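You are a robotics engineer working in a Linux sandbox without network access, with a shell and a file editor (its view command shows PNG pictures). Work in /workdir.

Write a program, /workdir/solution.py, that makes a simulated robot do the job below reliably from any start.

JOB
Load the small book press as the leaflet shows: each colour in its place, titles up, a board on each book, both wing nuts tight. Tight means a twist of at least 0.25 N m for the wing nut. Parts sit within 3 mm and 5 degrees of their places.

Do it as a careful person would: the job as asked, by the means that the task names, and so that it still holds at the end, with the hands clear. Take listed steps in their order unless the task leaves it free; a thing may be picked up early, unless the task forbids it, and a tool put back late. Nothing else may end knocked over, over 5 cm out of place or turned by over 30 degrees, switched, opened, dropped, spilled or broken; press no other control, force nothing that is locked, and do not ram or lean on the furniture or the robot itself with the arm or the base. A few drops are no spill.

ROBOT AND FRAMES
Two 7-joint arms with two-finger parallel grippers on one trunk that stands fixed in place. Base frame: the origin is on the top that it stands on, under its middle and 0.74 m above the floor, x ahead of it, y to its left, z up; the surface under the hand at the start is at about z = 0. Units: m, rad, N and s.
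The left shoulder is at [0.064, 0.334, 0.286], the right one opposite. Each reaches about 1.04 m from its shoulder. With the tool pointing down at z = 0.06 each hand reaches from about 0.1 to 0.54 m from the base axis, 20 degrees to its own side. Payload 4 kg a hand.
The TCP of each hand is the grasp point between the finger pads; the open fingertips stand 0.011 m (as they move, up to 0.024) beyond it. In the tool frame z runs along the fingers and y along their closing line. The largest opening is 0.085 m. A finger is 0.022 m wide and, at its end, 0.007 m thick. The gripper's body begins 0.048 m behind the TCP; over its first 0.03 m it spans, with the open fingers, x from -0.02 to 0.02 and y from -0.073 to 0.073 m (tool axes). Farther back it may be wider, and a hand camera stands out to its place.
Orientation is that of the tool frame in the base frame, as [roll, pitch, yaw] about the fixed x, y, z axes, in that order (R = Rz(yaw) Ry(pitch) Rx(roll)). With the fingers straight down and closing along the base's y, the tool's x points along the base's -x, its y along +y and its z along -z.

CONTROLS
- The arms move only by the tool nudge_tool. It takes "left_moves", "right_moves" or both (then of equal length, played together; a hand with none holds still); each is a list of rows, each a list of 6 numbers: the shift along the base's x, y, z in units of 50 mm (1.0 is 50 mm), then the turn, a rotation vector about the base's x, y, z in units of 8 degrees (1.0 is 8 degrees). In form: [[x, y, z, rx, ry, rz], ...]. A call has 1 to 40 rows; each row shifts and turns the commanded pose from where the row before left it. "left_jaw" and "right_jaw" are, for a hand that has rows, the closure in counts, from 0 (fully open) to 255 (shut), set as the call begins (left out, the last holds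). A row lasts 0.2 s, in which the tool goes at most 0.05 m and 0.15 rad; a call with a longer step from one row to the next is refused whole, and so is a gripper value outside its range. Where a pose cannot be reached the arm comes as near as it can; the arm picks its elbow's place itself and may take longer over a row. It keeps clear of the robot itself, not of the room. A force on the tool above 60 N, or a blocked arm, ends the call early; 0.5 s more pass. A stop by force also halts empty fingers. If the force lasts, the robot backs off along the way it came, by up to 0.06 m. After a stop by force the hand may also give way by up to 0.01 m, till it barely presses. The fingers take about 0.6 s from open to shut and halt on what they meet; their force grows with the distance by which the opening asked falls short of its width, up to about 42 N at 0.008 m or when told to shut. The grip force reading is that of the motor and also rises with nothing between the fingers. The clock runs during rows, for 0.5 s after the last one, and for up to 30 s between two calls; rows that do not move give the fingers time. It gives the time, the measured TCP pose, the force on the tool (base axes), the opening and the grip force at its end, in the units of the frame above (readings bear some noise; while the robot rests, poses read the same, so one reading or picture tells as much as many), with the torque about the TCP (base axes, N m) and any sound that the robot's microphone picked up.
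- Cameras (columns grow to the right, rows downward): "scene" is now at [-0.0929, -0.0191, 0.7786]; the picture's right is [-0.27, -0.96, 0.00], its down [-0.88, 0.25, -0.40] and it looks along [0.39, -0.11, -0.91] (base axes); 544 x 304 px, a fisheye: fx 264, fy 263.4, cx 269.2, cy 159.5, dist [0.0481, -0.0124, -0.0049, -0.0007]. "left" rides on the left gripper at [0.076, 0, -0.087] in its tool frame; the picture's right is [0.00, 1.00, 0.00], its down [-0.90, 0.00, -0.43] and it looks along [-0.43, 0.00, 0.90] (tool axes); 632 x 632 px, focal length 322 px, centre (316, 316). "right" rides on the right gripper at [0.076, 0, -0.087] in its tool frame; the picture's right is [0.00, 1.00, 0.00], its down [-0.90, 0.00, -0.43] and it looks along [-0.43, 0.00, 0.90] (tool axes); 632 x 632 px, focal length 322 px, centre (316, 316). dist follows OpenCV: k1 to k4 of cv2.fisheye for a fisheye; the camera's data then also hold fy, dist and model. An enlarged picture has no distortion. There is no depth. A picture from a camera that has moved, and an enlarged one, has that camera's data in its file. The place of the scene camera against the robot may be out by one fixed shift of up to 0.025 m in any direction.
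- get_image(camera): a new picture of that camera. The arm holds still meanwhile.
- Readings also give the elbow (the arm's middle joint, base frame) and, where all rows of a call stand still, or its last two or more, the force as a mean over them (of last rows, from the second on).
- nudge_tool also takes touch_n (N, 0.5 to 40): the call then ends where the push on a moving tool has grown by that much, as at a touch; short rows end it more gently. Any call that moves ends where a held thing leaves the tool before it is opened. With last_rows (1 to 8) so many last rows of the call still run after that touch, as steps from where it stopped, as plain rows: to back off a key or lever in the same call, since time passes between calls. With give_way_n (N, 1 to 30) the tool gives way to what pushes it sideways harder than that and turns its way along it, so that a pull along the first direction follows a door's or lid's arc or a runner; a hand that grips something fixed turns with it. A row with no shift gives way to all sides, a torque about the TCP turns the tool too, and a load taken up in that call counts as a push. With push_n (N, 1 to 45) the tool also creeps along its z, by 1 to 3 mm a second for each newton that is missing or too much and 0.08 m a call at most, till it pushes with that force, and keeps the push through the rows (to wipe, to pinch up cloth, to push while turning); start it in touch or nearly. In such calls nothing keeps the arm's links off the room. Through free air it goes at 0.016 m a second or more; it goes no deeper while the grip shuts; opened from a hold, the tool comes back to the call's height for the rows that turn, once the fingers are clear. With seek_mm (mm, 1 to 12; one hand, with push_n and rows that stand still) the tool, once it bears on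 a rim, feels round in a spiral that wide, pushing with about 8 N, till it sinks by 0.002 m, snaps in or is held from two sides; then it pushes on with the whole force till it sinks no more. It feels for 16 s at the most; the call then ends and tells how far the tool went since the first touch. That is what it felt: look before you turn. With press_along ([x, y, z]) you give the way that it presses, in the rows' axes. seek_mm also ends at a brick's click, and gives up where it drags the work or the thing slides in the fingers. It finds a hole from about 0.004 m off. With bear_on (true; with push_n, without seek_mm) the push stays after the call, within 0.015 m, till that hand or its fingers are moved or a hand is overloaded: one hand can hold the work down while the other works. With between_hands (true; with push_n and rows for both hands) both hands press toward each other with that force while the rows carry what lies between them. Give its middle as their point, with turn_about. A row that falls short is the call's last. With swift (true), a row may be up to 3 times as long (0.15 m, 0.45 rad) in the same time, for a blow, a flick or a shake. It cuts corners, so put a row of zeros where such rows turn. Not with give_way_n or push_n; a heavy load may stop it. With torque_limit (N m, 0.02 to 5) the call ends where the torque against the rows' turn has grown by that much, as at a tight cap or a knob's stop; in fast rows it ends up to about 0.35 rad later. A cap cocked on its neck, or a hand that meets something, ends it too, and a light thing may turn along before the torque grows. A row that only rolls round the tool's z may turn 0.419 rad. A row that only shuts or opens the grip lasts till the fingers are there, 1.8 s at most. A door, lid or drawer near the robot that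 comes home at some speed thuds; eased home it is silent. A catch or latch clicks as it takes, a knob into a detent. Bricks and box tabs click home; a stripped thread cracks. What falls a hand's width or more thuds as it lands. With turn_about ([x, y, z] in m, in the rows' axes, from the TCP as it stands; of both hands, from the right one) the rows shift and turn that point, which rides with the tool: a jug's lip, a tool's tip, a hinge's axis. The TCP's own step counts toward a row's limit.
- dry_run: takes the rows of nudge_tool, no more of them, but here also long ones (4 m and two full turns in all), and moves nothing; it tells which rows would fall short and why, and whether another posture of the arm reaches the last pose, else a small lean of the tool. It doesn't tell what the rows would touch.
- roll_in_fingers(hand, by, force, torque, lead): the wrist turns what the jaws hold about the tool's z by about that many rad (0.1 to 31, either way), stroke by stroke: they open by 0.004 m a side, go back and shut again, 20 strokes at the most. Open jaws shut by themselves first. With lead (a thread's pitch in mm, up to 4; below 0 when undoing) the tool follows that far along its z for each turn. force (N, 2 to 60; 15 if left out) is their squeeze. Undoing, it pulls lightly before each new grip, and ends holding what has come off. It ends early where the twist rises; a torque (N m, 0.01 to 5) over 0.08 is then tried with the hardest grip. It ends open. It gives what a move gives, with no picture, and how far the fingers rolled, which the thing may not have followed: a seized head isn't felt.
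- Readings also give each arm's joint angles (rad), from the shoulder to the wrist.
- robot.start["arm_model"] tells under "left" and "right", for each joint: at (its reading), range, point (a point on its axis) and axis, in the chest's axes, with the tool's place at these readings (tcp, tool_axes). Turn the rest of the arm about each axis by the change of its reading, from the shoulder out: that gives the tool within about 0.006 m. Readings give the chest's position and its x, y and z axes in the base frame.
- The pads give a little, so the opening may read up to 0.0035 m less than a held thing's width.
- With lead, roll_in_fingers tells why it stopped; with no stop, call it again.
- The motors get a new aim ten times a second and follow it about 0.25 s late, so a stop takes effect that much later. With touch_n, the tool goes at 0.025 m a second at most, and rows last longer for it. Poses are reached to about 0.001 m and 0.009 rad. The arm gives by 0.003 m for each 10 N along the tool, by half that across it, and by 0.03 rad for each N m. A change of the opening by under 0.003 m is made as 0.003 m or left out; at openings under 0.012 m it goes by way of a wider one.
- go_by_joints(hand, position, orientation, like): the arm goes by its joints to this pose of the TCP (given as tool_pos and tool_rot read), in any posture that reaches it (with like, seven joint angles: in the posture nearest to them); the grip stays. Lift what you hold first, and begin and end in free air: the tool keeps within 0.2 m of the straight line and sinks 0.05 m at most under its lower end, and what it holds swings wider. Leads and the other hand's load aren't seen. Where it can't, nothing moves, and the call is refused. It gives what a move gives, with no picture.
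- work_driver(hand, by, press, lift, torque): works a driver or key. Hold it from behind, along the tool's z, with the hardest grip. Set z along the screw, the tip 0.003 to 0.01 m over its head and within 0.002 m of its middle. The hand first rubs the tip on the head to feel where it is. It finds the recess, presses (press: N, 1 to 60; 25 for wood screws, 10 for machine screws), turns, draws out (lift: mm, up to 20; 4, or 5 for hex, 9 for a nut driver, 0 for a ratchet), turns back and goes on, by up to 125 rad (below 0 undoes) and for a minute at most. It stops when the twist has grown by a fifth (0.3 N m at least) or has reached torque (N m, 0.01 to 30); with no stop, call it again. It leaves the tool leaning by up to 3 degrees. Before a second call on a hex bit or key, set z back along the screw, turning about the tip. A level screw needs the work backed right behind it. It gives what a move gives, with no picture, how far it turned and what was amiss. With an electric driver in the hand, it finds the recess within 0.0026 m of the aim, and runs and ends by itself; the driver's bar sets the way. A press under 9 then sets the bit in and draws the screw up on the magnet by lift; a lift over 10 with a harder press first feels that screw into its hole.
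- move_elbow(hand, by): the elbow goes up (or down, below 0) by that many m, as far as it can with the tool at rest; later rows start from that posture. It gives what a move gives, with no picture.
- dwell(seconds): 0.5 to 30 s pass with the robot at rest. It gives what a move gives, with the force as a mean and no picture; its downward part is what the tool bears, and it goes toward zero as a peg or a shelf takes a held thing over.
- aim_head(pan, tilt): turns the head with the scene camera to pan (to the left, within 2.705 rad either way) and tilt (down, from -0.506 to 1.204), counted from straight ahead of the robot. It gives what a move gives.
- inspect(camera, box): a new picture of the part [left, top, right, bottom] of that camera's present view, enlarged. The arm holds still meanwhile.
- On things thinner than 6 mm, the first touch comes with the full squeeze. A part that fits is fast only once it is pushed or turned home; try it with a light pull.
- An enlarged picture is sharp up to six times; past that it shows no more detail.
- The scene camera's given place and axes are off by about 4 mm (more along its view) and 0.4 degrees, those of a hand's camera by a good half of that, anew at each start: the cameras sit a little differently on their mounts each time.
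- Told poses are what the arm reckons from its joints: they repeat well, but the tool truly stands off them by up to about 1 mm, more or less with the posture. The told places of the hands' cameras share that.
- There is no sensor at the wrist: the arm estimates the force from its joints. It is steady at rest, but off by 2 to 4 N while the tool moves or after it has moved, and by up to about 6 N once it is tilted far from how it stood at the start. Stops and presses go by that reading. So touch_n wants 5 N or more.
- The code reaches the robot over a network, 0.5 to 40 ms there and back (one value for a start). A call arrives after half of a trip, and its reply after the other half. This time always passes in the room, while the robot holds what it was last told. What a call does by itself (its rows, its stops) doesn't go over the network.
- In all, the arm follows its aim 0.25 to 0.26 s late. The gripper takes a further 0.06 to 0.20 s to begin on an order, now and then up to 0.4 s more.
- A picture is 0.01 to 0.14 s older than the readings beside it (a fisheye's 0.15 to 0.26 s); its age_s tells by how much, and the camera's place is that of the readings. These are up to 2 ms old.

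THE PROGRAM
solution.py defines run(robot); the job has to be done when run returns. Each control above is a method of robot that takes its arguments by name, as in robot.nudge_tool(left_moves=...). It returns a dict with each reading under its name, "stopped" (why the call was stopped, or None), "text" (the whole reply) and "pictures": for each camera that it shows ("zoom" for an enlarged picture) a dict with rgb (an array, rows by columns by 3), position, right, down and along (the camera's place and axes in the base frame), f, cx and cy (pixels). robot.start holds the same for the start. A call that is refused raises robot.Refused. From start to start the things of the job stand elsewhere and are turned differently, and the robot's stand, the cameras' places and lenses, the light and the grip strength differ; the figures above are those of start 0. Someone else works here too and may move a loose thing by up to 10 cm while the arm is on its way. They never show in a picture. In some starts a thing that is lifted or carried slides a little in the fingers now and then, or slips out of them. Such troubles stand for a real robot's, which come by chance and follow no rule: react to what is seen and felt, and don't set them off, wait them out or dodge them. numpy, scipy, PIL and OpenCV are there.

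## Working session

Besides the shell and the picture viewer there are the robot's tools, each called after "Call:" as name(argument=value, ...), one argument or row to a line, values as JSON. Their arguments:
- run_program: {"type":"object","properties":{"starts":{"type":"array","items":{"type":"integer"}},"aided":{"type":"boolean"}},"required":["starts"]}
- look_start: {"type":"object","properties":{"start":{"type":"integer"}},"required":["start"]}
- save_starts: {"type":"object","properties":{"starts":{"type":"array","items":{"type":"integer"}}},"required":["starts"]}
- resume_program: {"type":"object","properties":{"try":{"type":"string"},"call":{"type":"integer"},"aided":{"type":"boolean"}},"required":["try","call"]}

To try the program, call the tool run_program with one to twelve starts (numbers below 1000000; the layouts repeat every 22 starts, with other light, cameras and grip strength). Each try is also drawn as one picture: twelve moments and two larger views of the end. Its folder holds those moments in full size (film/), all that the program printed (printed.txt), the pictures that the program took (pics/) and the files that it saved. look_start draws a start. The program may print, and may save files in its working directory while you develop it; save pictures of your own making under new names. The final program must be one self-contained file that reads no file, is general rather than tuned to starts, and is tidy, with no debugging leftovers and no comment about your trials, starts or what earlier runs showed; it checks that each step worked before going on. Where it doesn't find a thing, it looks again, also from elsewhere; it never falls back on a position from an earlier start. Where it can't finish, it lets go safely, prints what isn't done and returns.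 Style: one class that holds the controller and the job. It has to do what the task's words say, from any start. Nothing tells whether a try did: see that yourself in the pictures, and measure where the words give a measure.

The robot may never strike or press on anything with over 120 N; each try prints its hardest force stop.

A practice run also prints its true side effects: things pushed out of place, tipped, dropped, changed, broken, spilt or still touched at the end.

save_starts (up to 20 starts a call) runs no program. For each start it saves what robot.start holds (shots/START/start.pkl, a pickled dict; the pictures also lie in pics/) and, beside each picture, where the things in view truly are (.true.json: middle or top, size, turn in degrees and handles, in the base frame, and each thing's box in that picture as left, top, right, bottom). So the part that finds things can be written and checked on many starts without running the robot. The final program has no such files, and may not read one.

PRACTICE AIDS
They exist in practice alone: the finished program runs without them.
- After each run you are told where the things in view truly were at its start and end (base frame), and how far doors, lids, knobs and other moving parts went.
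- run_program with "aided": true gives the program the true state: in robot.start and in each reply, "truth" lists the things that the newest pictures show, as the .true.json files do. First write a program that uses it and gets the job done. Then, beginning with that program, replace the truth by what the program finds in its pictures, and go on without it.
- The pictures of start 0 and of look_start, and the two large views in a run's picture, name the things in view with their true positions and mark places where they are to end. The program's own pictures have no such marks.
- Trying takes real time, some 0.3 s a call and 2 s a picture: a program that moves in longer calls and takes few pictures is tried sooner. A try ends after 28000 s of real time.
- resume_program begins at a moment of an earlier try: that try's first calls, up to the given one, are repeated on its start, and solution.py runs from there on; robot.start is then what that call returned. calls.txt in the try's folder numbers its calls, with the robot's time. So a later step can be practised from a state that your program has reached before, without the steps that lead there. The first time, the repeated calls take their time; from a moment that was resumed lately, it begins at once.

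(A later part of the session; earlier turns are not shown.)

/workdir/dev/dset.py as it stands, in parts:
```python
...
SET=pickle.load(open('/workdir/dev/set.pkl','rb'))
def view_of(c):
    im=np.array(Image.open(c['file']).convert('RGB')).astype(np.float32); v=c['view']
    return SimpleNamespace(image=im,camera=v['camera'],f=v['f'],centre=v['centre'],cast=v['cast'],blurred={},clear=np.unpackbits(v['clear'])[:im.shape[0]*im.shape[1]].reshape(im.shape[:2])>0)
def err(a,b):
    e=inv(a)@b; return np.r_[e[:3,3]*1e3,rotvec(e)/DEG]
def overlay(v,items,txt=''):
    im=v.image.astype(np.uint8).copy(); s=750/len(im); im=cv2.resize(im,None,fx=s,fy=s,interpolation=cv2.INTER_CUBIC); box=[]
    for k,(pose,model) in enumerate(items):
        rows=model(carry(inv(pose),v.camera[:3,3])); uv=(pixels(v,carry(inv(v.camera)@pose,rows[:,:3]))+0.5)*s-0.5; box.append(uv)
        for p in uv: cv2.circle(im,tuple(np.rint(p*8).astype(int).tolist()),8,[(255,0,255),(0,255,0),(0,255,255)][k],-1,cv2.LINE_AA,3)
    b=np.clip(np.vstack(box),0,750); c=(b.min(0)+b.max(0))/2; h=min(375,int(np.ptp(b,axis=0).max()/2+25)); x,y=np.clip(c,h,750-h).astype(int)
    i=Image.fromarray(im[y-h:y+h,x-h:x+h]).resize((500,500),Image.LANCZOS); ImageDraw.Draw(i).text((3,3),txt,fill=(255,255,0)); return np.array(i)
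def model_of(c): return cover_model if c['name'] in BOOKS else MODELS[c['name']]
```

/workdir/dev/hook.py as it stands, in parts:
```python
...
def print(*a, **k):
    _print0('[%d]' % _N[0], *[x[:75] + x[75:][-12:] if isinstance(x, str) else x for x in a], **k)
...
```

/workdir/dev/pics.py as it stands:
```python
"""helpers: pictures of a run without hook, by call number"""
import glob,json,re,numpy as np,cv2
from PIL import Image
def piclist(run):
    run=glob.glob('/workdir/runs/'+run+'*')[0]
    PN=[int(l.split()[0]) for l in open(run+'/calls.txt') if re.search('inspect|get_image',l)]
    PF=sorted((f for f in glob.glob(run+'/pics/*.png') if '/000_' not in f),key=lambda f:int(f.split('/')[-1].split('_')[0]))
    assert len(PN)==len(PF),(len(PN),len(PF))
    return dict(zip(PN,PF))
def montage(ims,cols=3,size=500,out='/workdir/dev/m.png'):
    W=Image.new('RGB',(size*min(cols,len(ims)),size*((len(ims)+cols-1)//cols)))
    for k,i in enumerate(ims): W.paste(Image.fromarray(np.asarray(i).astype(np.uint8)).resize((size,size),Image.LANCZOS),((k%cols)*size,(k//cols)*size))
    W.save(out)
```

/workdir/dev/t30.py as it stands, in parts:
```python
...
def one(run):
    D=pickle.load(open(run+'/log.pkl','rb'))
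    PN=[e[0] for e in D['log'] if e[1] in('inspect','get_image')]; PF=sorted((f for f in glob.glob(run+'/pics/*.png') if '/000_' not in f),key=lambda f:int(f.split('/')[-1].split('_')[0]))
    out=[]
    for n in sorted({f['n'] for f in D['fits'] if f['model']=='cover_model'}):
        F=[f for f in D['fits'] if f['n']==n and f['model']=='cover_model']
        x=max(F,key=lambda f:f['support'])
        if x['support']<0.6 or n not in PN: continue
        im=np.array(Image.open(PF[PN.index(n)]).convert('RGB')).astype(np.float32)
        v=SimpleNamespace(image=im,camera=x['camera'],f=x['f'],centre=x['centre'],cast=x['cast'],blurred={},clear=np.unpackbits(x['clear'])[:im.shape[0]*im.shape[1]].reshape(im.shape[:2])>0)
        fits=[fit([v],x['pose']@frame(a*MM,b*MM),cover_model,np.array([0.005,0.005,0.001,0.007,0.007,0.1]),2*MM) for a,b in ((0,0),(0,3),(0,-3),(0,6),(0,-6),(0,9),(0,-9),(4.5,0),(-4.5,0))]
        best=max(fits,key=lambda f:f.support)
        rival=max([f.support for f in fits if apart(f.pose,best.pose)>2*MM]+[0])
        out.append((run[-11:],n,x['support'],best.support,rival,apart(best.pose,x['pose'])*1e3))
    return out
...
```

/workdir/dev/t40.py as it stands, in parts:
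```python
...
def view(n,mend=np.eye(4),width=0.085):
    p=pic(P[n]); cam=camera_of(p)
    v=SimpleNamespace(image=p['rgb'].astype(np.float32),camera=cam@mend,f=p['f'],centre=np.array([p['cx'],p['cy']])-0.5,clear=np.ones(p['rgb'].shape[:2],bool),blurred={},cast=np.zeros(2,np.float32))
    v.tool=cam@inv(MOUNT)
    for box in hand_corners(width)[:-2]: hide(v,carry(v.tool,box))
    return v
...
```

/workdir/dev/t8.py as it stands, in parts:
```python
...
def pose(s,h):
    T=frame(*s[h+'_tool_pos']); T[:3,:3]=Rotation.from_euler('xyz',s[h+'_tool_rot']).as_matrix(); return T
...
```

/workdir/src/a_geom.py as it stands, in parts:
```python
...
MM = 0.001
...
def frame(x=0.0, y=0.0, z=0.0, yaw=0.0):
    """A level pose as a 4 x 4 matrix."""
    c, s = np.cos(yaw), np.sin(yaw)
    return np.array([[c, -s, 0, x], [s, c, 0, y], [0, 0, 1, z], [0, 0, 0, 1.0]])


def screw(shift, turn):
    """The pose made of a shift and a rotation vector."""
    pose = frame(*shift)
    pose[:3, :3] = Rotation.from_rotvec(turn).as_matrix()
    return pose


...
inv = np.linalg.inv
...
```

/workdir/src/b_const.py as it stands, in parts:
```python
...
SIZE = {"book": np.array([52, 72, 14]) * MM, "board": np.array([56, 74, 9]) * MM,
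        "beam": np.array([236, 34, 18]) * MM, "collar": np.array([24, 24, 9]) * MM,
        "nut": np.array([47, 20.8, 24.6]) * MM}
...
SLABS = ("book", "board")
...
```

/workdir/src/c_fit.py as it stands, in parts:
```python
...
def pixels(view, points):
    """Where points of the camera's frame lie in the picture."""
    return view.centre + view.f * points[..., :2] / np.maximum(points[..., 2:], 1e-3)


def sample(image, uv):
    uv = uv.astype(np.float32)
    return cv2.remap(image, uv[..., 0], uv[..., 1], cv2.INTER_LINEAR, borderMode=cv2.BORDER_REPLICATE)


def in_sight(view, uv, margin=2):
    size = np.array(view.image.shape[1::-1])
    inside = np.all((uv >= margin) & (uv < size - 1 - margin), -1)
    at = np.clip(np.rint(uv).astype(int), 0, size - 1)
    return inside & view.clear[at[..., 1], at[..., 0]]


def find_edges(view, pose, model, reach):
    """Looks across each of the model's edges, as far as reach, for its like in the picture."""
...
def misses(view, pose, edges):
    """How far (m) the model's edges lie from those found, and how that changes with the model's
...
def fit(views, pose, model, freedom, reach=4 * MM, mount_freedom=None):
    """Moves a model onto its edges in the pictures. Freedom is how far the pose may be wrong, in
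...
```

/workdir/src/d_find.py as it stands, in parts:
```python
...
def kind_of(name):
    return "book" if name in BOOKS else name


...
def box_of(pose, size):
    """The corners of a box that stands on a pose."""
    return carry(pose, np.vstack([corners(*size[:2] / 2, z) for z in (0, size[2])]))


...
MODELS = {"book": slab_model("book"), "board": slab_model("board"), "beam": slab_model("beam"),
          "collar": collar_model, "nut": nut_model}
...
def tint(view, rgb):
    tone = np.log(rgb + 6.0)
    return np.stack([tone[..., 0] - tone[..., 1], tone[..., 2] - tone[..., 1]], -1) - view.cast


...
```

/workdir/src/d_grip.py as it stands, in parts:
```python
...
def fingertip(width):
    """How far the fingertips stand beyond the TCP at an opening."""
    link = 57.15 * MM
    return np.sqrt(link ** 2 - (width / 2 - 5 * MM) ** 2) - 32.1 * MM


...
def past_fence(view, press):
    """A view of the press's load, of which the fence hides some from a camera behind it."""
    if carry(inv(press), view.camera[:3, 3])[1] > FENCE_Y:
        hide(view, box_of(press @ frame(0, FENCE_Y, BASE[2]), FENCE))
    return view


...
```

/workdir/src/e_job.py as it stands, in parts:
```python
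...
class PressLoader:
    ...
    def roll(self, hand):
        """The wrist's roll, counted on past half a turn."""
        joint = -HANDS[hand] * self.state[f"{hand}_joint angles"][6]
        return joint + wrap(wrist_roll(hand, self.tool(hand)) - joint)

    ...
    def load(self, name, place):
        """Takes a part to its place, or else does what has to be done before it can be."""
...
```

```bash
cd /workdir && cat > dev/t43.py <<'E'
exec(open('/workdir/dev/dset.py').read())
part=int(sys.argv[1]); OUT={}
todo=[i for i,c in enumerate(SET) if kind_of(c['name']) in SLABS and c['support']<0.93]
for i in todo[part::2]:
    c=SET[i]; v=view_of(c); model=model_of(c); sols=[]
    if c['kind']=='hand':
        tool=c['tool']; held=inv(tool)@c['start']; closing=np.abs(held[1,:2]); freedom=np.r_[0.005-0.002*closing,0.002,0.012+0.04*closing,0.03]
        pivot=frame(z=fingertip(c['width'])-3*MM)
        starts=[tool@pivot@screw([x*MM,0,z*MM],[0,s,0])@inv(pivot)@held for x,z,s in product((0,-3,3),(0,3),np.arange(-0.28,0.29,0.04))]
    else:
        freedom=[0.005,0.005,0.001,0.005,0.005,0.1]
        starts=[c['start']@frame(x*MM,y*MM) for x,y in product((0,-3,3),(0,-2,2,-4,4,-6,6))]
    for s in [c['chosen']]+starts:
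        f=fit([v],s,model,freedom,3*MM if s is not c['chosen'] else 0.7*MM); sols.append((f.support,f.pose))
    OUT[i]=sols
pickle.dump(OUT,open('/workdir/dev/ex%d.pkl'%part,'wb'))
E
(OMP_NUM_THREADS=1 python dev/t43.py 0 & OMP_NUM_THREADS=1 python dev/t43.py 1; wait); python - <<'E'
exec(open('/workdir/dev/dset.py').read())
EX={**pickle.load(open('dev/ex0.pkl','rb')),**pickle.load(open('dev/ex1.pkl','rb'))}
for i in sorted(EX):
    c=SET[i]; s,p=max(EX[i],key=lambda x:x[0]); e=err(c['chosen'],p)
    if np.hypot(*e[:2])>0.8 or np.abs(e[3:]).max()>1.5: print(i,c['run'],c['n'],c['kind'],c['name'],'%.2f -> %.2f'%(c['support'],s),e,'from start',err(c['start'],c['chosen']))
print(len(EX))
E
```

```text
8 021_start1 149 review board 0.65 -> 0.82 [-0. -4. -0.  0.  0.  0.] from start [ 0.2 -0.4  0.5  0.   0.  -0.4]
11 021_start1 168 review board 0.72 -> 0.91 [ 0.  -4.2 -0.   0.  -0.  -0. ] from start [-0.2 -0.6  0.2  0.  -0.   0.4]
16 021_start1 202 hand yellow 0.75 -> 1.00 [-0.3  1.2 -1.1  2.9  0.2 -0.6] from start [ 0.1 -0.8 -1.7  1.5 -0.2  0.4]
22 021_start1 241 hand board 0.79 -> 0.91 [-0.  -1.5 -1.6  5.   0.  -0. ] from start [-0.1  0.4 -0.5  0.  -0.  -0.1]
52 021_start3 144 review board 0.65 -> 0.90 [ 0.  -4.   0.  -0.  -0.   0.1] from start [ 0.2 -0.9 -0.2  0.   0.  -0.5]
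54 021_start4 55 hand red 0.70 -> 1.00 [ 0.3 -2.1 -1.5 -4.6 -0.1 -0.4] from start [-0.2  1.5 -0.8  0.9  0.2  0.5]
57 021_start4 74 hand blue 0.86 -> 0.86 [ 0.  -1.  -0.1  0.9 -0.1  0.1] from start [-0.2 -0.3 -0.1  0.   0.1 -0.1]
60 021_start4 94 hand board 0.76 -> 0.78 [ 0.3  1.1 -0.9  0.5  0.   0.1] from start [-0.1 -0.1  0.2 -0.3 -0.1 -0.2]
61 021_start4 99 review board 0.82 -> 0.91 [ 0.  -4.2  0.  -0.   0.   0. ] from start [ 0.  -0.9 -0.2  0.   0.  -0.1]
87 021_start4 301 hand board 0.80 -> 0.97 [ 0.3  0.9 -1.1  1.   0.   0. ] from start [-0.5  0.1 -0.  -0.3 -0.   0.4]
103 021_start7 101 review board 0.67 -> 0.74 [ 0. -4. -0.  0. -0. -0.] from start [ 0.1 -0.7  0.8  0.  -0.   0.1]
114 021_start7 176 hand board 0.80 -> 0.92 [-0.  -3.3 -0.4  4.7  0.2  0.2] from start [ 0.1  0.5 -0.3  0.1 -0.1 -0.1]
144 022_start10 99 review board 0.79 -> 0.82 [-0.  -0.9 -0.4  0.1 -0.  -0.1] from start [ 0.4  0.3  0.7 -0.1 -0.  -0.3]
147 022_start10 120 review board 0.67 -> 0.73 [ 0.  -4.1 -0.   0.   0.  -0. ] from start [-0.4 -0.5  0.5 -0.  -0.   0.4]
224 022_start5 118 hand board 0.86 -> 0.87 [ 0.9  1.1 -2.5  2.6  0.  -0.1] from start [-0.4 -1.1  0.1 -0.4 -0.   0.2]
225 022_start5 121 hand board 0.83 -> 1.00 [ 0.9  0.6 -2.2  3.3 -0.  -0.1] from start [-0.1 -0.2  0.   0.4 -0.2  0.1]
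229 022_start5 147 review board 0.86 -> 1.00 [-0.   1.  -0.2 -0.1 -0.   0. ] from start [ 0.4 -1.7 -0.2  0.1  0.  -0.5]
230 022_start5 159 hand green 0.85 -> 0.95 [ 0.1  1.3 -0.4  2.3 -0.1  0.4] from start [-0.1 -0.7 -1.2 -0.4  0.1 -0.2]
231 022_start5 162 hand green 0.79 -> 0.99 [ 0.1  2.  -0.   2.7 -0.3  0.6] from start [-0.2 -0.6 -0.2 -0.5  0.3 -0.3]
239 022_start5 250 hand board 0.72 -> 1.00 [-1.1  0.6 -2.9 -3.   0.2  0.3] from start [ 0.9 -0.6 -0.5 -2.3 -0.  -0.4]
266 022_start6 99 review board 0.83 -> 0.91 [-0.3 -3.9  0.3 -0.   0.  -0.6] from start [ 0.4 -0.9  0.2  0.   0.   0.3]
268 022_start6 113 hand board 0.79 -> 0.98 [ 0.   1.2 -0.   1.4 -0.   0.4] from start [-0.   0.4 -0.6 -0.3  0.1 -0.4]
269 022_start6 118 review board 0.78 -> 0.98 [-0.3 -4.1  0.9  0.1 -0.   0.3] from start [ 0.4 -1.1 -0.3 -0.   0.  -0.1]
280 022_start6 195 hand board 0.79 -> 0.85 [ 0.1  2.5 -0.3  3.3 -0.  -0. ] from start [ 0.   0.5 -0.2  0.1 -0.   0.3]
295 022_start6 300 hand board 0.72 -> 0.92 [-0.3  1.4 -1.2  0.6  0.   0. ] from start [ 0.4  0.3 -0.5  0.1  0.1  0.4]
354 024_start11 94 hand board 0.78 -> 0.78 [ 0.   2.7  0.1 -3.2 -0.  -0.4] from start [-0.1 -0.2 -0.4  0.7 -0.1 -0.2]
358 024_start11 146 review board 0.68 -> 0.71 [-0.  -4.2  0.   0.  -0.  -0. ] from start [-0.7 -1.  -0.2  0.  -0.   0.2]
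359 024_start11 158 hand green 0.70 -> 0.93 [-0.2 -1.4 -1.1 -3.1  0.2  0.6] from start [-0.6  1.2 -0.8 -1.  -0.1 -0.7]
360 024_start11 161 hand green 0.80 -> 0.99 [-0.1 -2.2 -0.4 -3.3  0.3  0.7] from start [ 0.2  0.7 -0.7  0.3 -0.1 -0. ]
384 024_start12 94 hand board 0.92 -> 0.95 [ 0.   1.8 -0.6  3.3  0.3 -0.1] from start [-0.1  0.2 -0.3  0.1 -0.1  0.2]
408 024_start12 252 hand board 0.86 -> 0.91 [-0.   1.7 -0.5  2.8  0.1  0. ] from start [ 0.1  0.2 -0.4  0.1 -0.1  0.1]
411 024_start12 271 hand board 0.83 -> 0.88 [ 0.  -2.4 -1.2  5.2 -0.  -0.2] from start [-0.1  0.2 -0.1 -0.2 -0.   0.2]
426 024_start13 101 review board 0.67 -> 0.68 [ 0.  -4.2 -0.1  0.   0.   0. ] from start [-0.3 -0.7  0.2  0.  -0.   0.1]
429 024_start13 146 review board 0.65 -> 0.73 [-0.  -4.1 -0.  -0.   0.  -0. ] from start [ 0.7 -0.6  0.1  0.  -0.   0. ]
507 025_start11 138 hand board 0.78 -> 0.78 [-0.   2.7  0.1 -3.1  0.1 -0.4] from start [ 0.2 -0.3 -0.1  0.5 -0.2 -0.1]
528 025_start11 307 hand black 0.88 -> 0.93 [-1.   0.3 -1.  -0.1  0.7  0. ] from start [-0.1 -0.2  0.2  0.  -0.  -0. ]
550 025_start14 115 hand board 0.84 -> 0.93 [-0.1 -2.8 -1.   5.1 -0.   0. ] from start [ 0.5  0.2 -0.3  0.   0.   0.1]
552 025_start14 125 review board 0.73 -> 0.78 [-0.  -5.2 -0.  -0.  -0.   0. ] from start [-0.6 -0.5 -0.3  0.   0.  -0. ]
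585 025_start15 83 hand blue 0.82 -> 1.00 [-0.1  1.8 -0.3 -2.  -0.1  0.3] from start [ 0.2 -0.5 -1.7  6.   0.  -0.1]
587 025_start15 91 review blue 0.89 -> 0.77 [-0.   3.   0.1  0.   0.   0. ] from start [ 0.5 -4.2  0.3 -0.1 -0.   0.4]
593 025_start15 141 review board 0.65 -> 0.77 [-0.  -4.2  0.  -0.   0.   0. ] from start [ 0.4 -0.7  0.2  0.  -0.   0. ]
630 026_start17 140 hand blue 0.92 -> 0.86 [-0.   1.2  0.1 -1.4  0.1 -0.1] from start [-0.2 -0.6 -0.   0.7 -0.1  0.1]
631 026_start17 147 review blue 0.83 -> 0.80 [ 0.  4. -0.  0. -0. -0.] from start [-0.3 -2.9  0.5 -0.   0.  -0.2]
678 030_start16 347 review board 0.66 -> 0.84 [ 0.  -4.1  0.  -0.   0.   0. ] from start [ 0.2 -0.6  0.4  0.   0.  -0.3]
740 031_start19 108 review board 0.79 -> 0.89 [-0.   1.7  0.1  0.  -0.   0. ] from start [ 0.5 -0.7 -0.1  0.   0.  -0.1]
817 031_start21 73 hand blue 0.78 -> 0.95 [-0.  -6.4 -0.1  0.8  0.   0. ] from start [ 0.   0.6  0.2 -0.9 -0.  -0.1]
818 031_start21 76 hand blue 0.78 -> 1.00 [ 0.  -5.8 -0.   0.9  0.   0. ] from start [ 0.2 -0.4 -0.2 -0.1  0.1 -0. ]
824 031_start21 123 hand board 0.79 -> 0.89 [ 0.   2.3 -1.   3.3  0.1 -0. ] from start [ 0.  -0.5  0.2 -0.1  0.  -0.1]
836 031_start21 206 hand board 0.81 -> 0.86 [-0.2 -0.5 -2.9  6.2 -0.   0. ] from start [-0.2 -0.5  0.5 -0.4  0.1  0.1]
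863 032_start24 82 review blue 0.82 -> 0.77 [-0.   4.  -0.1  0.   0.  -0. ] from start [ 0.2 -3.9  0.6  0.  -0.   0. ]
879 032_start24 227 hand board 0.82 -> 0.96 [-0.  -3.1 -1.   5.5 -0.1  0.1] from start [ 0.4  0.1 -0.5  0.   0.1  0.1]
904 032_start42 81 review blue 0.87 -> 0.81 [ 0.   3.7 -0.2  0.   0.  -0. ] from start [ 0.4 -3.2  0.7 -0.   0.   0.4]
909 032_start42 121 hand board 0.84 -> 0.89 [-0.   2.4 -0.6  4.  -0.  -0.1] from start [ 0.  -0.1 -0.1 -0.1  0.  -0. ]
910 032_start42 126 review board 0.89 -> 0.92 [ 0.  -3.1  0.1  0.   0.  -0. ] from start [-1.  -0.6 -0.  -0.1 -0.   0.2]
920 032_start42 254 hand board 0.92 -> 0.97 [-0.  -2.5 -1.3  5.2 -0.   0.1] from start [-0.2  0.2 -0.2 -0.1  0.  -0.1]
948 032_start44 100 review board 0.65 -> 0.87 [ 0.  -3.4  0.  -0.   0.   0. ] from start [ 0.5 -0.7  0.3  0.   0.  -0.5]
951 032_start44 119 review board 0.66 -> 0.83 [-0.  -2.4 -0.   0.   0.  -0. ] from start [-0.1  0.1  0.4  0.   0.  -0.2]
1025 038_start45 174 hand board 0.93 -> 1.00 [-0.   1.8  1.9 -5.9  0.   0.1] from start [ 0.4 -1.5 -2.   5.2  0.1 -0.2]
1026 038_start45 177 hand board 0.69 -> 0.95 [-0.2  3.4  0.1 -4.7 -0.   0. ] from start [ 0.1 -0.6  0.5 -0.3 -0.   0.1]
1027 038_start45 182 review board 0.82 -> 1.00 [ 0.  -2.9 -0.1  0.1 -0.  -0.1] from start [ 0.1  0.2  0.4 -0.   0.  -0.3]
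1029 038_start45 196 hand board 0.79 -> 0.86 [ 0.   2.3 -0.3  4.6 -0.   0. ] from start [ 0.   0.7 -0.5 -0.5  0.  -0.2]
1041 038_start45 276 hand board 0.79 -> 0.90 [-0.1 -1.7 -1.5  4.8 -0.  -0. ] from start [ 0.5  0.2 -0.3  0.   0.  -0.1]
1056 038_start46 101 review board 0.89 -> 0.94 [ 0.  -2.6 -0.   0.   0.  -0. ] from start [-0.3 -1.  -0.2 -0.1 -0.   0.2]
1081 038_start46 298 hand board 0.87 -> 0.94 [ 0.1 -3.3 -0.8  4.9 -0.  -0. ] from start [ 0.1 -0.5 -2.4 -2.8  0.  -0.1]
1119 038_start47 278 hand board 0.89 -> 0.90 [ 0.9 -0.2  3.1 -6.  -0.  -0. ] from start [-0.4  0.2  0.4  0.4  0.  -0. ]
1187 038_start49 172 hand green 0.85 -> 0.99 [ 0.   0.9 -0.2  1.4 -0.1 -0.1] from start [ 0.6 -1.1 -1.4  1.7  0.   0.2]
1193 038_start49 215 hand board 0.92 -> 0.98 [-0.   1.1 -0.2 -0.8  0.1  0.3] from start [-0.8  0.2  0.2  0.9 -0.1 -0.2]
1205 038_start49 299 hand board 0.82 -> 0.95 [-0.1  1.4 -0.2 -1.2  0.   0.2] from start [-0.8  0.3 -1.6 -1.9 -0.1 -0.1]
1223 038_start50 103 hand board 0.65 -> 0.86 [ 0.1  4.6  0.7 -1.1 -0.1 -0. ] from start [ 0.1 -0.5 -0.1 -0.4 -0.1  0.2]
1226 038_start50 128 hand board 0.81 -> 0.88 [ 0.   2.9 -1.1  2.8  0.2  0. ] from start [ 0.6  0.  -0.4  0.2 -0.1  0. ]
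1242 038_start50 234 review purple 0.67 -> 0.97 [-7.2  0.  -0.   0.  -0.1  0. ] from start [5.7 0.1 0.6 0.  0.  0.3]
1329 038_start52 291 hand board 0.80 -> 0.86 [ 0.3 -4.3  5.6 12.1 -0.1 -0.1] from start [-0.1  1.1 -0.7 -0.3  0.1  0. ]
256
```

```bash
cd /workdir && cat > dev/t44.py <<'E'
exec(open('/workdir/dev/dset.py').read())
EX={**pickle.load(open('dev/ex0.pkl','rb')),**pickle.load(open('dev/ex1.pkl','rb'))}
def stray(view,pose,size=SIZE['board'],thr=0.1):
    """share of the band inside the silhouette that has another colour than the middle"""
    rims=[]
    for inset in (1,2):
        pts=box_of(inv(view.camera)@pose@frame(z=inset*MM*0.7),size-2*inset*MM*np.array([1,1,0.7]))
        rims.append(pixels(view,pts))
    order=cv2.convexHull(rims[0].astype(np.float32),returnPoints=False)[:,0]
    uv=np.concatenate([np.concatenate([np.linspace(a,b,max(2,int(np.linalg.norm(r[order[k]]-r[order[(k+1)%len(order)]])/len(view.image)*200))) for k,(a,b) in enumerate(zip(r[order],np.roll(r[order],-1,0)))]) for r in rims])
    uv=uv[in_sight(view,uv)]
    if 0.8 not in view.blurred: view.blurred[0.8]=cv2.GaussianBlur(view.image,(0,0),0.8)
    t=tint(view,sample(view.blurred[0.8],uv[None])[0]); own=np.median(t,0)
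    return np.linalg.norm(t-own,axis=1),t,own
def detail(v,pose,model):
    e=find_edges(v,pose,model,0.7*MM); m=misses(v,pose,e)[0]
    grain=max(0.12*MM,0.45*np.linalg.norm(v.camera[:3,3]-pose[:3,3])/v.f)
    return e,np.abs(m)<2.5*grain
R={}
for i in sorted(EX):
    c=SET[i]
    if c['name']!='board': continue
    v=view_of(c); sols=[]
    for s,p in [EX[i][0]]+sorted(EX[i][1:],key=lambda x:-x[0]):
        if s<0.55 and sols: break
        if any(np.abs(err(q['pose'],p)).max()<0.5 for q in sols[1:]): continue
        e,ok=detail(v,p,MODELS['board']); d,t,own=stray(v,p)
        sols.append(dict(pose=p,support=s,ok=ok,weight=e.weight,stroke=e.stroke,points=e.points,d=d,t=t,own=own))
    R[i]=sols
pickle.dump(R,open('dev/ex_board.pkl','wb'))
E
python dev/t44.py; cat > dev/t45.py <<'E'
exec(open('/workdir/dev/dset.py').read())
R=pickle.load(open('dev/ex_board.pkl','rb'))
def score(q): return np.mean(q['ok']*q['weight'])-1.5*np.mean(np.clip((q['d']-0.1)/0.1,0,1))
ims=[]
for i,sols in R.items():
    c=SET[i]; b=max(sols,key=score); e=err(c['chosen'],b['pose']); a=sols[0]
    if np.hypot(*e[:2])>0.8 or np.abs(e[3:]).max()>1.5:
        print(i,c['run'],c['n'],c['kind'],'sup %.2f -> %.2f  score %.2f -> %.2f'%(a['support'],b['support'],score(a),score(b)),e)
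        ims.append(overlay(view_of(c),[(c['chosen'],MODELS['board']),(b['pose'],MODELS['board'])],str(i)))
for k in range(0,len(ims),12): montage(ims[k:k+12],4,450,'/workdir/dev/m%d.png'%(k//12+1))
E
python dev/t45.py
```

```text
7 021_start1 142 hand sup 0.74 -> 0.67  score 0.23 -> 0.65 [-0.1  4.6 -0.3 -4.6  0.1  0.1]
8 021_start1 149 review sup 0.65 -> 0.82  score 0.15 -> 0.41 [-0. -4. -0.  0.  0.  0.]
10 021_start1 163 hand sup 0.77 -> 0.74  score 0.27 -> 0.74 [ 0.   3.1  0.1 -3.6 -0.1 -0.4]
11 021_start1 168 review sup 0.72 -> 0.91  score 0.15 -> 0.45 [ 0.  -4.2 -0.   0.  -0.  -0. ]
51 021_start3 139 hand sup 0.76 -> 0.66  score 0.41 -> 0.62 [ 0.1  4.3 -0.2 -4.7 -0.1 -0.2]
52 021_start3 144 review sup 0.65 -> 0.90  score 0.30 -> 0.47 [ 0.  -4.   0.  -0.  -0.   0.1]
60 021_start4 94 hand sup 0.76 -> 0.78  score 0.49 -> 0.50 [ 0.3  1.1 -0.9  0.5  0.   0.1]
87 021_start4 301 hand sup 0.80 -> 0.97  score 0.71 -> 0.84 [ 0.3  0.9 -1.1  1.   0.   0. ]
102 021_start7 96 hand sup 0.77 -> 0.76  score 0.25 -> 0.48 [-0.   2.7  0.2 -3.3  0.1  0.3]
103 021_start7 101 review sup 0.67 -> 0.74  score 0.22 -> 0.36 [ 0. -4. -0.  0. -0. -0.]
105 021_start7 115 hand sup 0.74 -> 0.70  score 0.22 -> 0.44 [-0.   2.9  0.1 -3.4  0.2  0.5]
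143 022_start10 94 hand sup 0.73 -> 0.66  score 0.20 -> 0.50 [-0.   4.   0.1 -4.8  0.   0. ]
144 022_start10 99 review sup 0.80 -> 0.82  score 0.41 -> 0.44 [-0.  -0.9 -0.4  0.1 -0.  -0.1]
147 022_start10 120 review sup 0.67 -> 0.73  score 0.12 -> 0.37 [ 0.  -4.1 -0.   0.   0.  -0. ]
187 022_start3 115 hand sup 0.78 -> 0.71  score 0.40 -> 0.54 [ 0.2  4.1 -0.5 -3.6  0.3  0.7]
224 022_start5 118 hand sup 0.86 -> 0.87  score 0.73 -> 0.86 [ 0.9  1.1 -2.5  2.6  0.  -0.1]
225 022_start5 121 hand sup 0.83 -> 1.00  score 0.65 -> 0.98 [ 0.9  0.6 -2.2  3.3 -0.  -0.1]
229 022_start5 147 review sup 0.86 -> 1.00  score 0.85 -> 0.94 [-0.   1.  -0.2 -0.1 -0.   0. ]
239 022_start5 250 hand sup 0.74 -> 1.00  score 0.22 -> 1.00 [-1.1  0.6 -2.9 -3.   0.2  0.3]
280 022_start6 195 hand sup 0.79 -> 0.82  score 0.78 -> 0.81 [ 0.5  2.4 -2.   1.   0.1  0.2]
295 022_start6 300 hand sup 0.72 -> 0.92  score 0.71 -> 0.87 [-0.3  1.4 -1.2  0.6  0.   0. ]
354 024_start11 94 hand sup 0.78 -> 0.78  score 0.34 -> 0.53 [ 0.   2.7  0.1 -3.2 -0.  -0.4]
355 024_start11 99 review sup 0.78 -> 0.75  score 0.39 -> 0.45 [-0.  -4.6  0.1 -0.1 -0.  -0.1]
357 024_start11 139 hand sup 0.79 -> 0.72  score 0.33 -> 0.67 [ 0.   3.4  0.2 -4.   0.1  0. ]
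358 024_start11 146 review sup 0.68 -> 0.71  score 0.29 -> 0.49 [-0.  -4.2  0.   0.  -0.  -0. ]
425 024_start13 94 hand sup 0.86 -> 0.66  score 0.33 -> 0.64 [-0.   4.9 -0.2 -4.7  0.   0. ]
426 024_start13 101 review sup 0.67 -> 0.68  score 0.22 -> 0.32 [ 0.  -4.2 -0.1  0.   0.   0. ]
428 024_start13 141 hand sup 0.80 -> 0.64  score 0.25 -> 0.64 [ 0.   4.8 -0.2 -4.7 -0.2 -0.3]
429 024_start13 146 review sup 0.65 -> 0.73  score 0.22 -> 0.35 [-0.  -4.1 -0.  -0.   0.  -0. ]
507 025_start11 138 hand sup 0.78 -> 0.78  score 0.34 -> 0.53 [-0.   2.7  0.1 -3.1  0.1 -0.4]
510 025_start11 187 hand sup 0.78 -> 0.72  score 0.31 -> 0.51 [-0.   3.3  0.1 -3.9 -0.1  0.2]
511 025_start11 192 review sup 0.84 -> 0.72  score 0.49 -> 0.50 [ 0.  -4.1  0.2 -0.1  0.   0. ]
548 025_start14 99 hand sup 0.77 -> 0.62  score 0.47 -> 0.62 [ 0.3  5.1 -0.5 -4.5  0.   0. ]
589 025_start15 115 hand sup 0.77 -> 0.76  score 0.28 -> 0.55 [ 0.   3.3  0.1 -3.8 -0.   0. ]
590 025_start15 120 review sup 0.82 -> 0.75  score 0.45 -> 0.46 [ 0.  -4.   0.2 -0.1  0.  -0. ]
592 025_start15 134 hand sup 0.77 -> 0.76  score 0.29 -> 0.53 [-0.1  3.3  0.  -3.7 -0.  -0.4]
593 025_start15 141 review sup 0.65 -> 0.77  score 0.28 -> 0.56 [-0.  -4.2  0.  -0.   0.   0. ]
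675 030_start16 290 review sup 0.81 -> 0.80  score 0.31 -> 0.39 [-0.  -7.4 -0.2  0.1  0.   0. ]
677 030_start16 342 hand sup 0.78 -> 0.65  score 0.30 -> 0.65 [-0.   3.6 -0.  -3.9  0.1  0.1]
678 030_start16 347 review sup 0.66 -> 0.84  score 0.26 -> 0.42 [ 0.  -4.1  0.  -0.   0.   0. ]
739 031_start19 97 hand sup 0.94 -> 0.76  score 0.46 -> 0.73 [-0.7  5.  -1.4 -3.8 -0.1 -0.1]
740 031_start19 108 review sup 0.79 -> 0.89  score 0.74 -> 0.89 [-0.   1.7  0.1  0.  -0.   0. ]
948 032_start44 100 review sup 0.65 -> 0.87  score 0.23 -> 0.44 [ 0.  -3.4  0.  -0.   0.   0. ]
950 032_start44 114 hand sup 0.77 -> 0.63  score 0.25 -> 0.63 [-0.1  4.8 -0.3 -4.7  0.2  0.5]
951 032_start44 119 review sup 0.66 -> 0.71  score 0.23 -> 0.35 [-0.  -4.1 -0.1  0.   0.  -0. ]
1025 038_start45 174 hand sup 0.94 -> 1.00  score 0.42 -> 1.00 [-0.   1.8  1.9 -5.9  0.   0.1]
1026 038_start45 177 hand sup 0.68 -> 0.95  score 0.27 -> 0.88 [-0.2  3.4  0.1 -4.7 -0.   0. ]
1027 038_start45 182 review sup 0.82 -> 1.00  score 0.46 -> 1.00 [ 0.  -2.9 -0.1  0.1 -0.  -0.1]
1056 038_start46 101 review sup 0.89 -> 0.94  score 0.89 -> 0.89 [ 0.  -2.6 -0.   0.   0.  -0. ]
1119 038_start47 278 hand sup 0.89 -> 0.90  score 0.89 -> 0.90 [ 0.   0.9 -0.6 -1.6 -0.  -0.1]
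1193 038_start49 215 hand sup 0.92 -> 0.98  score 0.86 -> 0.93 [-0.   1.1 -0.2 -0.8  0.1  0.3]
1205 038_start49 299 hand sup 0.82 -> 0.95  score 0.60 -> 0.89 [-0.1  1.4 -0.2 -1.2  0.   0.2]
1223 038_start50 103 hand sup 0.65 -> 0.81  score 0.18 -> 0.80 [-0.   2.8  0.8 -5.1 -0.  -0. ]
```

View /workdir/dev/m1.png

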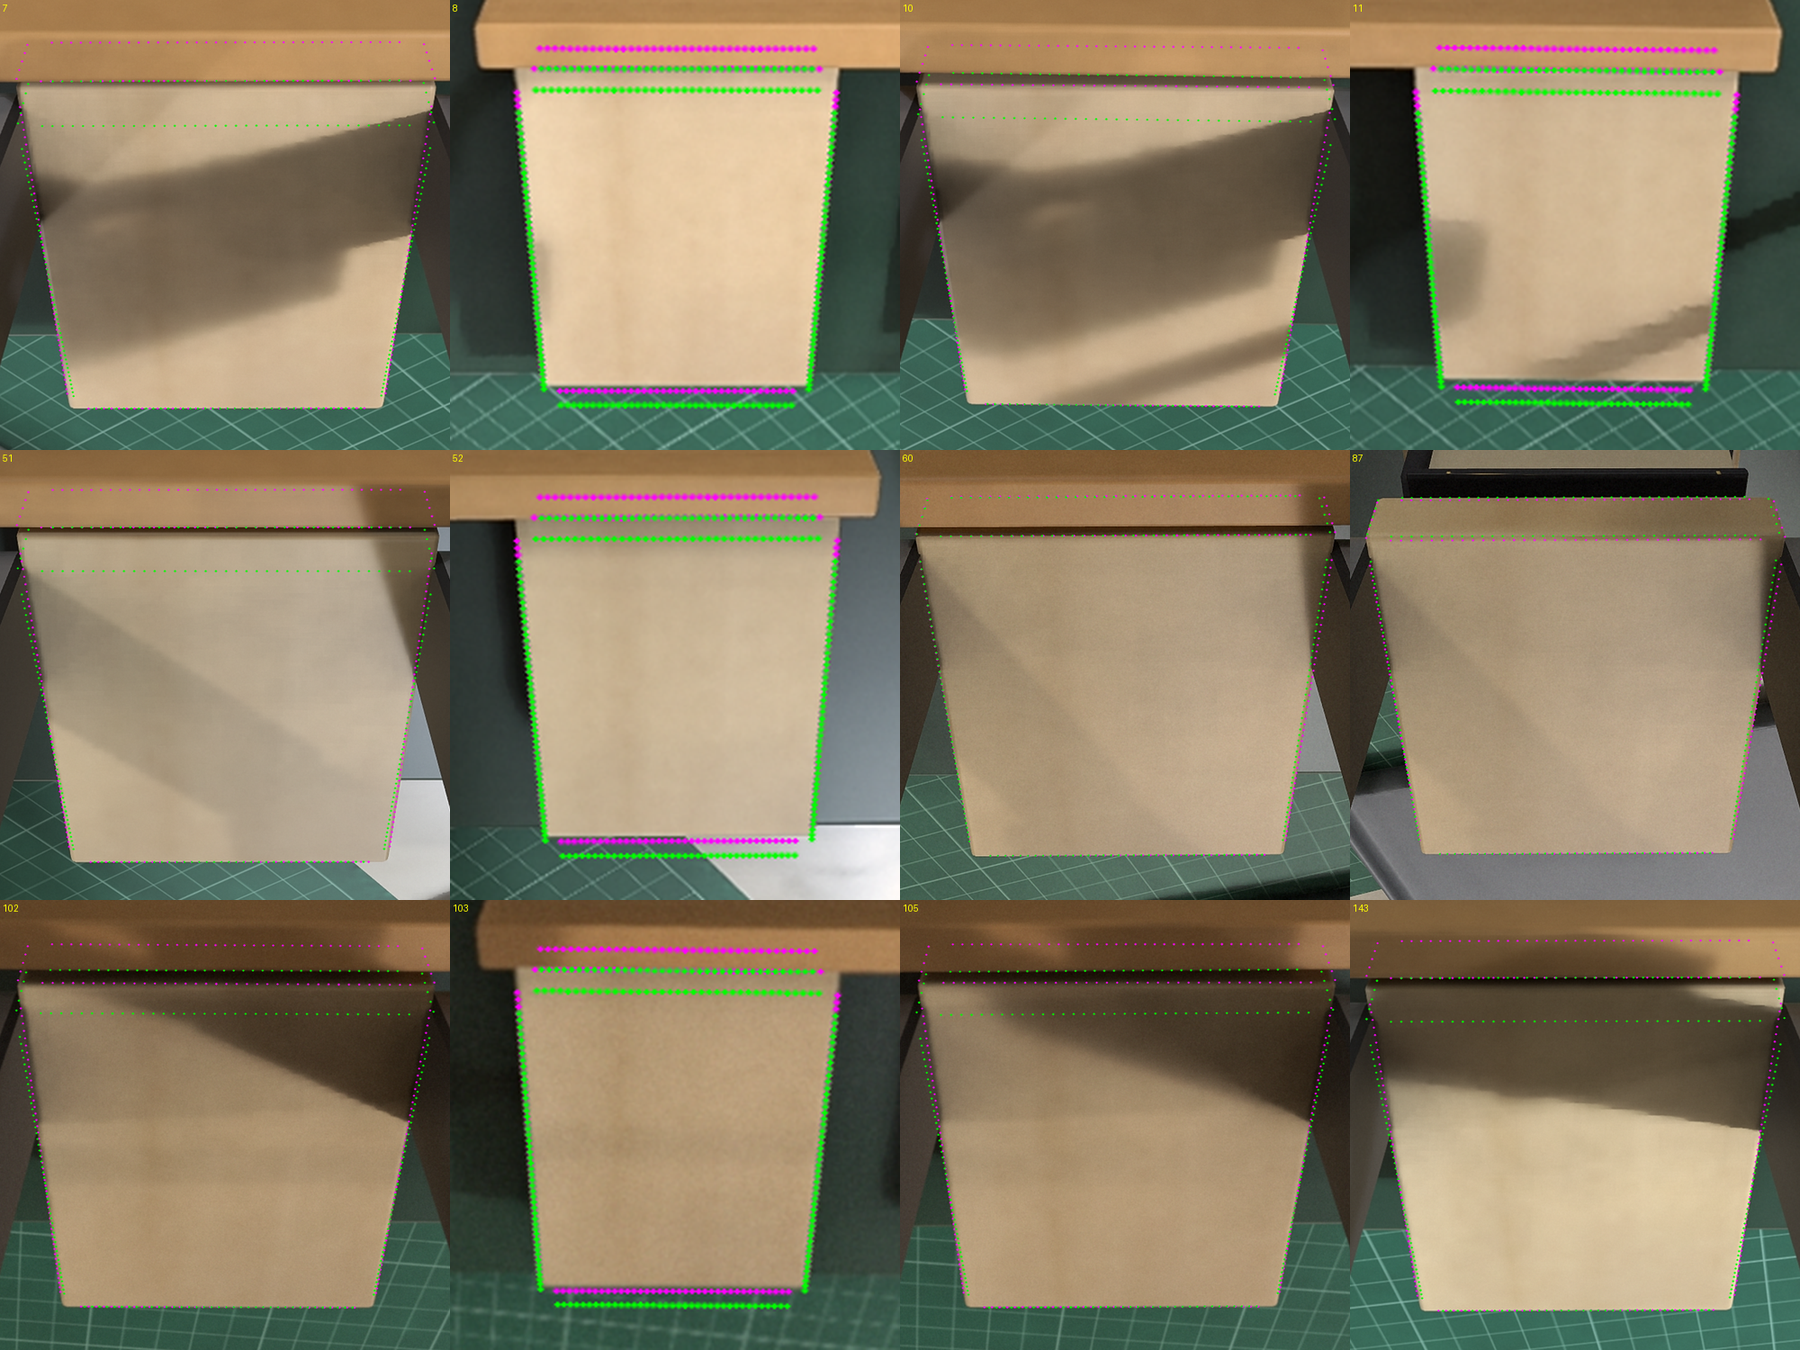

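```bash
cd /workdir && python - <<'E'
s=open('dev/dset.py').read()
s=s.replace("    return SimpleNamespace(image=im,camera","    v=SimpleNamespace(image=im,camera").replace("reshape(im.shape[:2])>0)\n","reshape(im.shape[:2])>0)\n    return past_fence(v,c['press']) if c['kind']=='review' or c['tool'][2,3]<0.15 else v\n")
open('dev/dset.py','w').write(s)
E
(OMP_NUM_THREADS=1 python dev/t43.py 0 & OMP_NUM_THREADS=1 python dev/t43.py 1; wait); python dev/t44.py; python dev/t45.py
```

```text
8 021_start1 149 review sup 0.87 -> 1.00  score 0.44 -> 1.00 [ 0.   1.4 -0.  -0.   0.  -0. ]
11 021_start1 168 review sup 0.84 -> 1.00  score 0.59 -> 1.00 [ 0.   2.4 -0.   0.   0.   0. ]
51 021_start3 139 hand sup 1.00 -> 1.00  score 0.97 -> 0.97 [ 0.1  0.8 -0.3 -0.4 -0.2 -0.2]
52 021_start3 144 review sup 1.00 -> 1.00  score 0.99 -> 0.99 [-0.   1.2 -0.1  0.  -0.  -0.1]
60 021_start4 94 hand sup 1.00 -> 1.00  score 0.98 -> 0.99 [ 0.3  1.1 -0.9  0.5  0.   0.1]
63 021_start4 113 hand sup 1.00 -> 1.00  score 0.97 -> 0.97 [ 0.2 -0.6 -0.9  2.4  0.1  0.4]
87 021_start4 301 hand sup 0.80 -> 0.97  score 0.71 -> 0.84 [ 0.3  0.9 -1.1  1.   0.   0. ]
103 021_start7 101 review sup 1.00 -> 1.00  score 1.00 -> 1.00 [ 0.   1.5  0.3 -0.  -0.   0. ]
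147 022_start10 120 review sup 0.77 -> 1.00  score 0.53 -> 1.00 [ 0.   1.6 -0.   0.   0.   0. ]
187 022_start3 115 hand sup 1.00 -> 1.00  score 1.00 -> 1.00 [ 0.1 -0.5 -1.1  2.7  0.1  0.1]
224 022_start5 118 hand sup 0.86 -> 0.87  score 0.73 -> 0.86 [ 0.9  1.1 -2.5  2.6  0.  -0.1]
225 022_start5 121 hand sup 0.83 -> 1.00  score 0.65 -> 0.98 [ 0.9  0.6 -2.2  3.3 -0.  -0.1]
229 022_start5 147 review sup 0.86 -> 1.00  score 0.85 -> 0.94 [-0.   1.  -0.2 -0.1 -0.   0. ]
239 022_start5 250 hand sup 0.74 -> 1.00  score 0.22 -> 1.00 [-1.1  0.6 -2.9 -3.   0.2  0.3]
280 022_start6 195 hand sup 0.79 -> 0.82  score 0.78 -> 0.81 [ 0.5  2.4 -2.   1.   0.1  0.2]
295 022_start6 300 hand sup 0.72 -> 0.92  score 0.71 -> 0.87 [-0.3  1.4 -1.2  0.6  0.   0. ]
358 024_start11 146 review sup 0.73 -> 1.00  score 0.73 -> 1.00 [-0.   1.7 -0.  -0.   0.   0. ]
426 024_start13 101 review sup 1.00 -> 1.00  score 1.00 -> 1.00 [-0.   1.4  0.1  0.  -0.   0. ]
429 024_start13 146 review sup 1.00 -> 1.00  score 1.00 -> 1.00 [ 0.   1.4  0.   0.  -0.   0. ]
548 025_start14 99 hand sup 0.96 -> 1.00  score 0.97 -> 0.99 [ 0.1 -0.1 -1.   1.9  0.1  0.2]
593 025_start15 141 review sup 1.00 -> 1.00  score 1.00 -> 1.00 [-0.  1.  0. -0. -0.  0.]
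678 030_start16 347 review sup 1.00 -> 1.00  score 1.00 -> 1.00 [ 0.   1.4  0.2  0.   0.  -0. ]
739 031_start19 97 hand sup 0.94 -> 0.76  score 0.46 -> 0.73 [-0.7  5.  -1.4 -3.8 -0.1 -0.1]
740 031_start19 108 review sup 0.79 -> 0.89  score 0.74 -> 0.89 [-0.   1.7  0.1  0.  -0.   0. ]
948 032_start44 100 review sup 1.00 -> 1.00  score 1.00 -> 1.00 [-0.   1.3  0.1  0.  -0.  -0. ]
951 032_start44 119 review sup 1.00 -> 1.00  score 1.00 -> 1.00 [-0.   1.1  0.1  0.   0.  -0. ]
1025 038_start45 174 hand sup 0.94 -> 1.00  score 0.42 -> 1.00 [-0.   1.8  1.9 -5.9  0.   0.1]
1026 038_start45 177 hand sup 0.68 -> 0.95  score 0.27 -> 0.88 [-0.2  3.4  0.1 -4.7 -0.   0. ]
1027 038_start45 182 review sup 0.82 -> 1.00  score 0.46 -> 1.00 [ 0.  -2.9 -0.1  0.1 -0.  -0.1]
1056 038_start46 101 review sup 0.89 -> 0.94  score 0.89 -> 0.89 [ 0.  -2.6 -0.   0.   0.  -0. ]
1119 038_start47 278 hand sup 0.89 -> 0.90  score 0.89 -> 0.90 [ 0.   0.9 -0.6 -1.6 -0.  -0.1]
1193 038_start49 215 hand sup 0.92 -> 0.98  score 0.86 -> 0.93 [-0.   1.1 -0.2 -0.8  0.1  0.3]
1205 038_start49 299 hand sup 0.82 -> 0.95  score 0.60 -> 0.89 [-0.1  1.4 -0.2 -1.2  0.   0.2]
1223 038_start50 103 hand sup 0.65 -> 0.81  score 0.18 -> 0.80 [-0.   2.8  0.8 -5.1 -0.  -0. ]
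```

```bash
cd /workdir && cat > dev/t46.py <<'E'
exec(open('/workdir/dev/dset.py').read())
R=pickle.load(open('dev/ex_board.pkl','rb'))
def score(q): return np.mean(q['ok']*q['weight'])-1.5*np.mean(np.clip((q['d']-0.1)/0.1,0,1))
ims=[]
for i in map(int,sys.argv[1:]):
    c=SET[i]; b=max(R[i],key=score)
    ims.append(overlay(view_of(c),[(c['chosen'],MODELS['board']),(b['pose'],MODELS['board'])],str(i)))
montage(ims,4,450)
E
python dev/t46.py 224 239 280 739 740 1025 1026 1027 1056 1119 1205 1223
```

```text
(no output)
```

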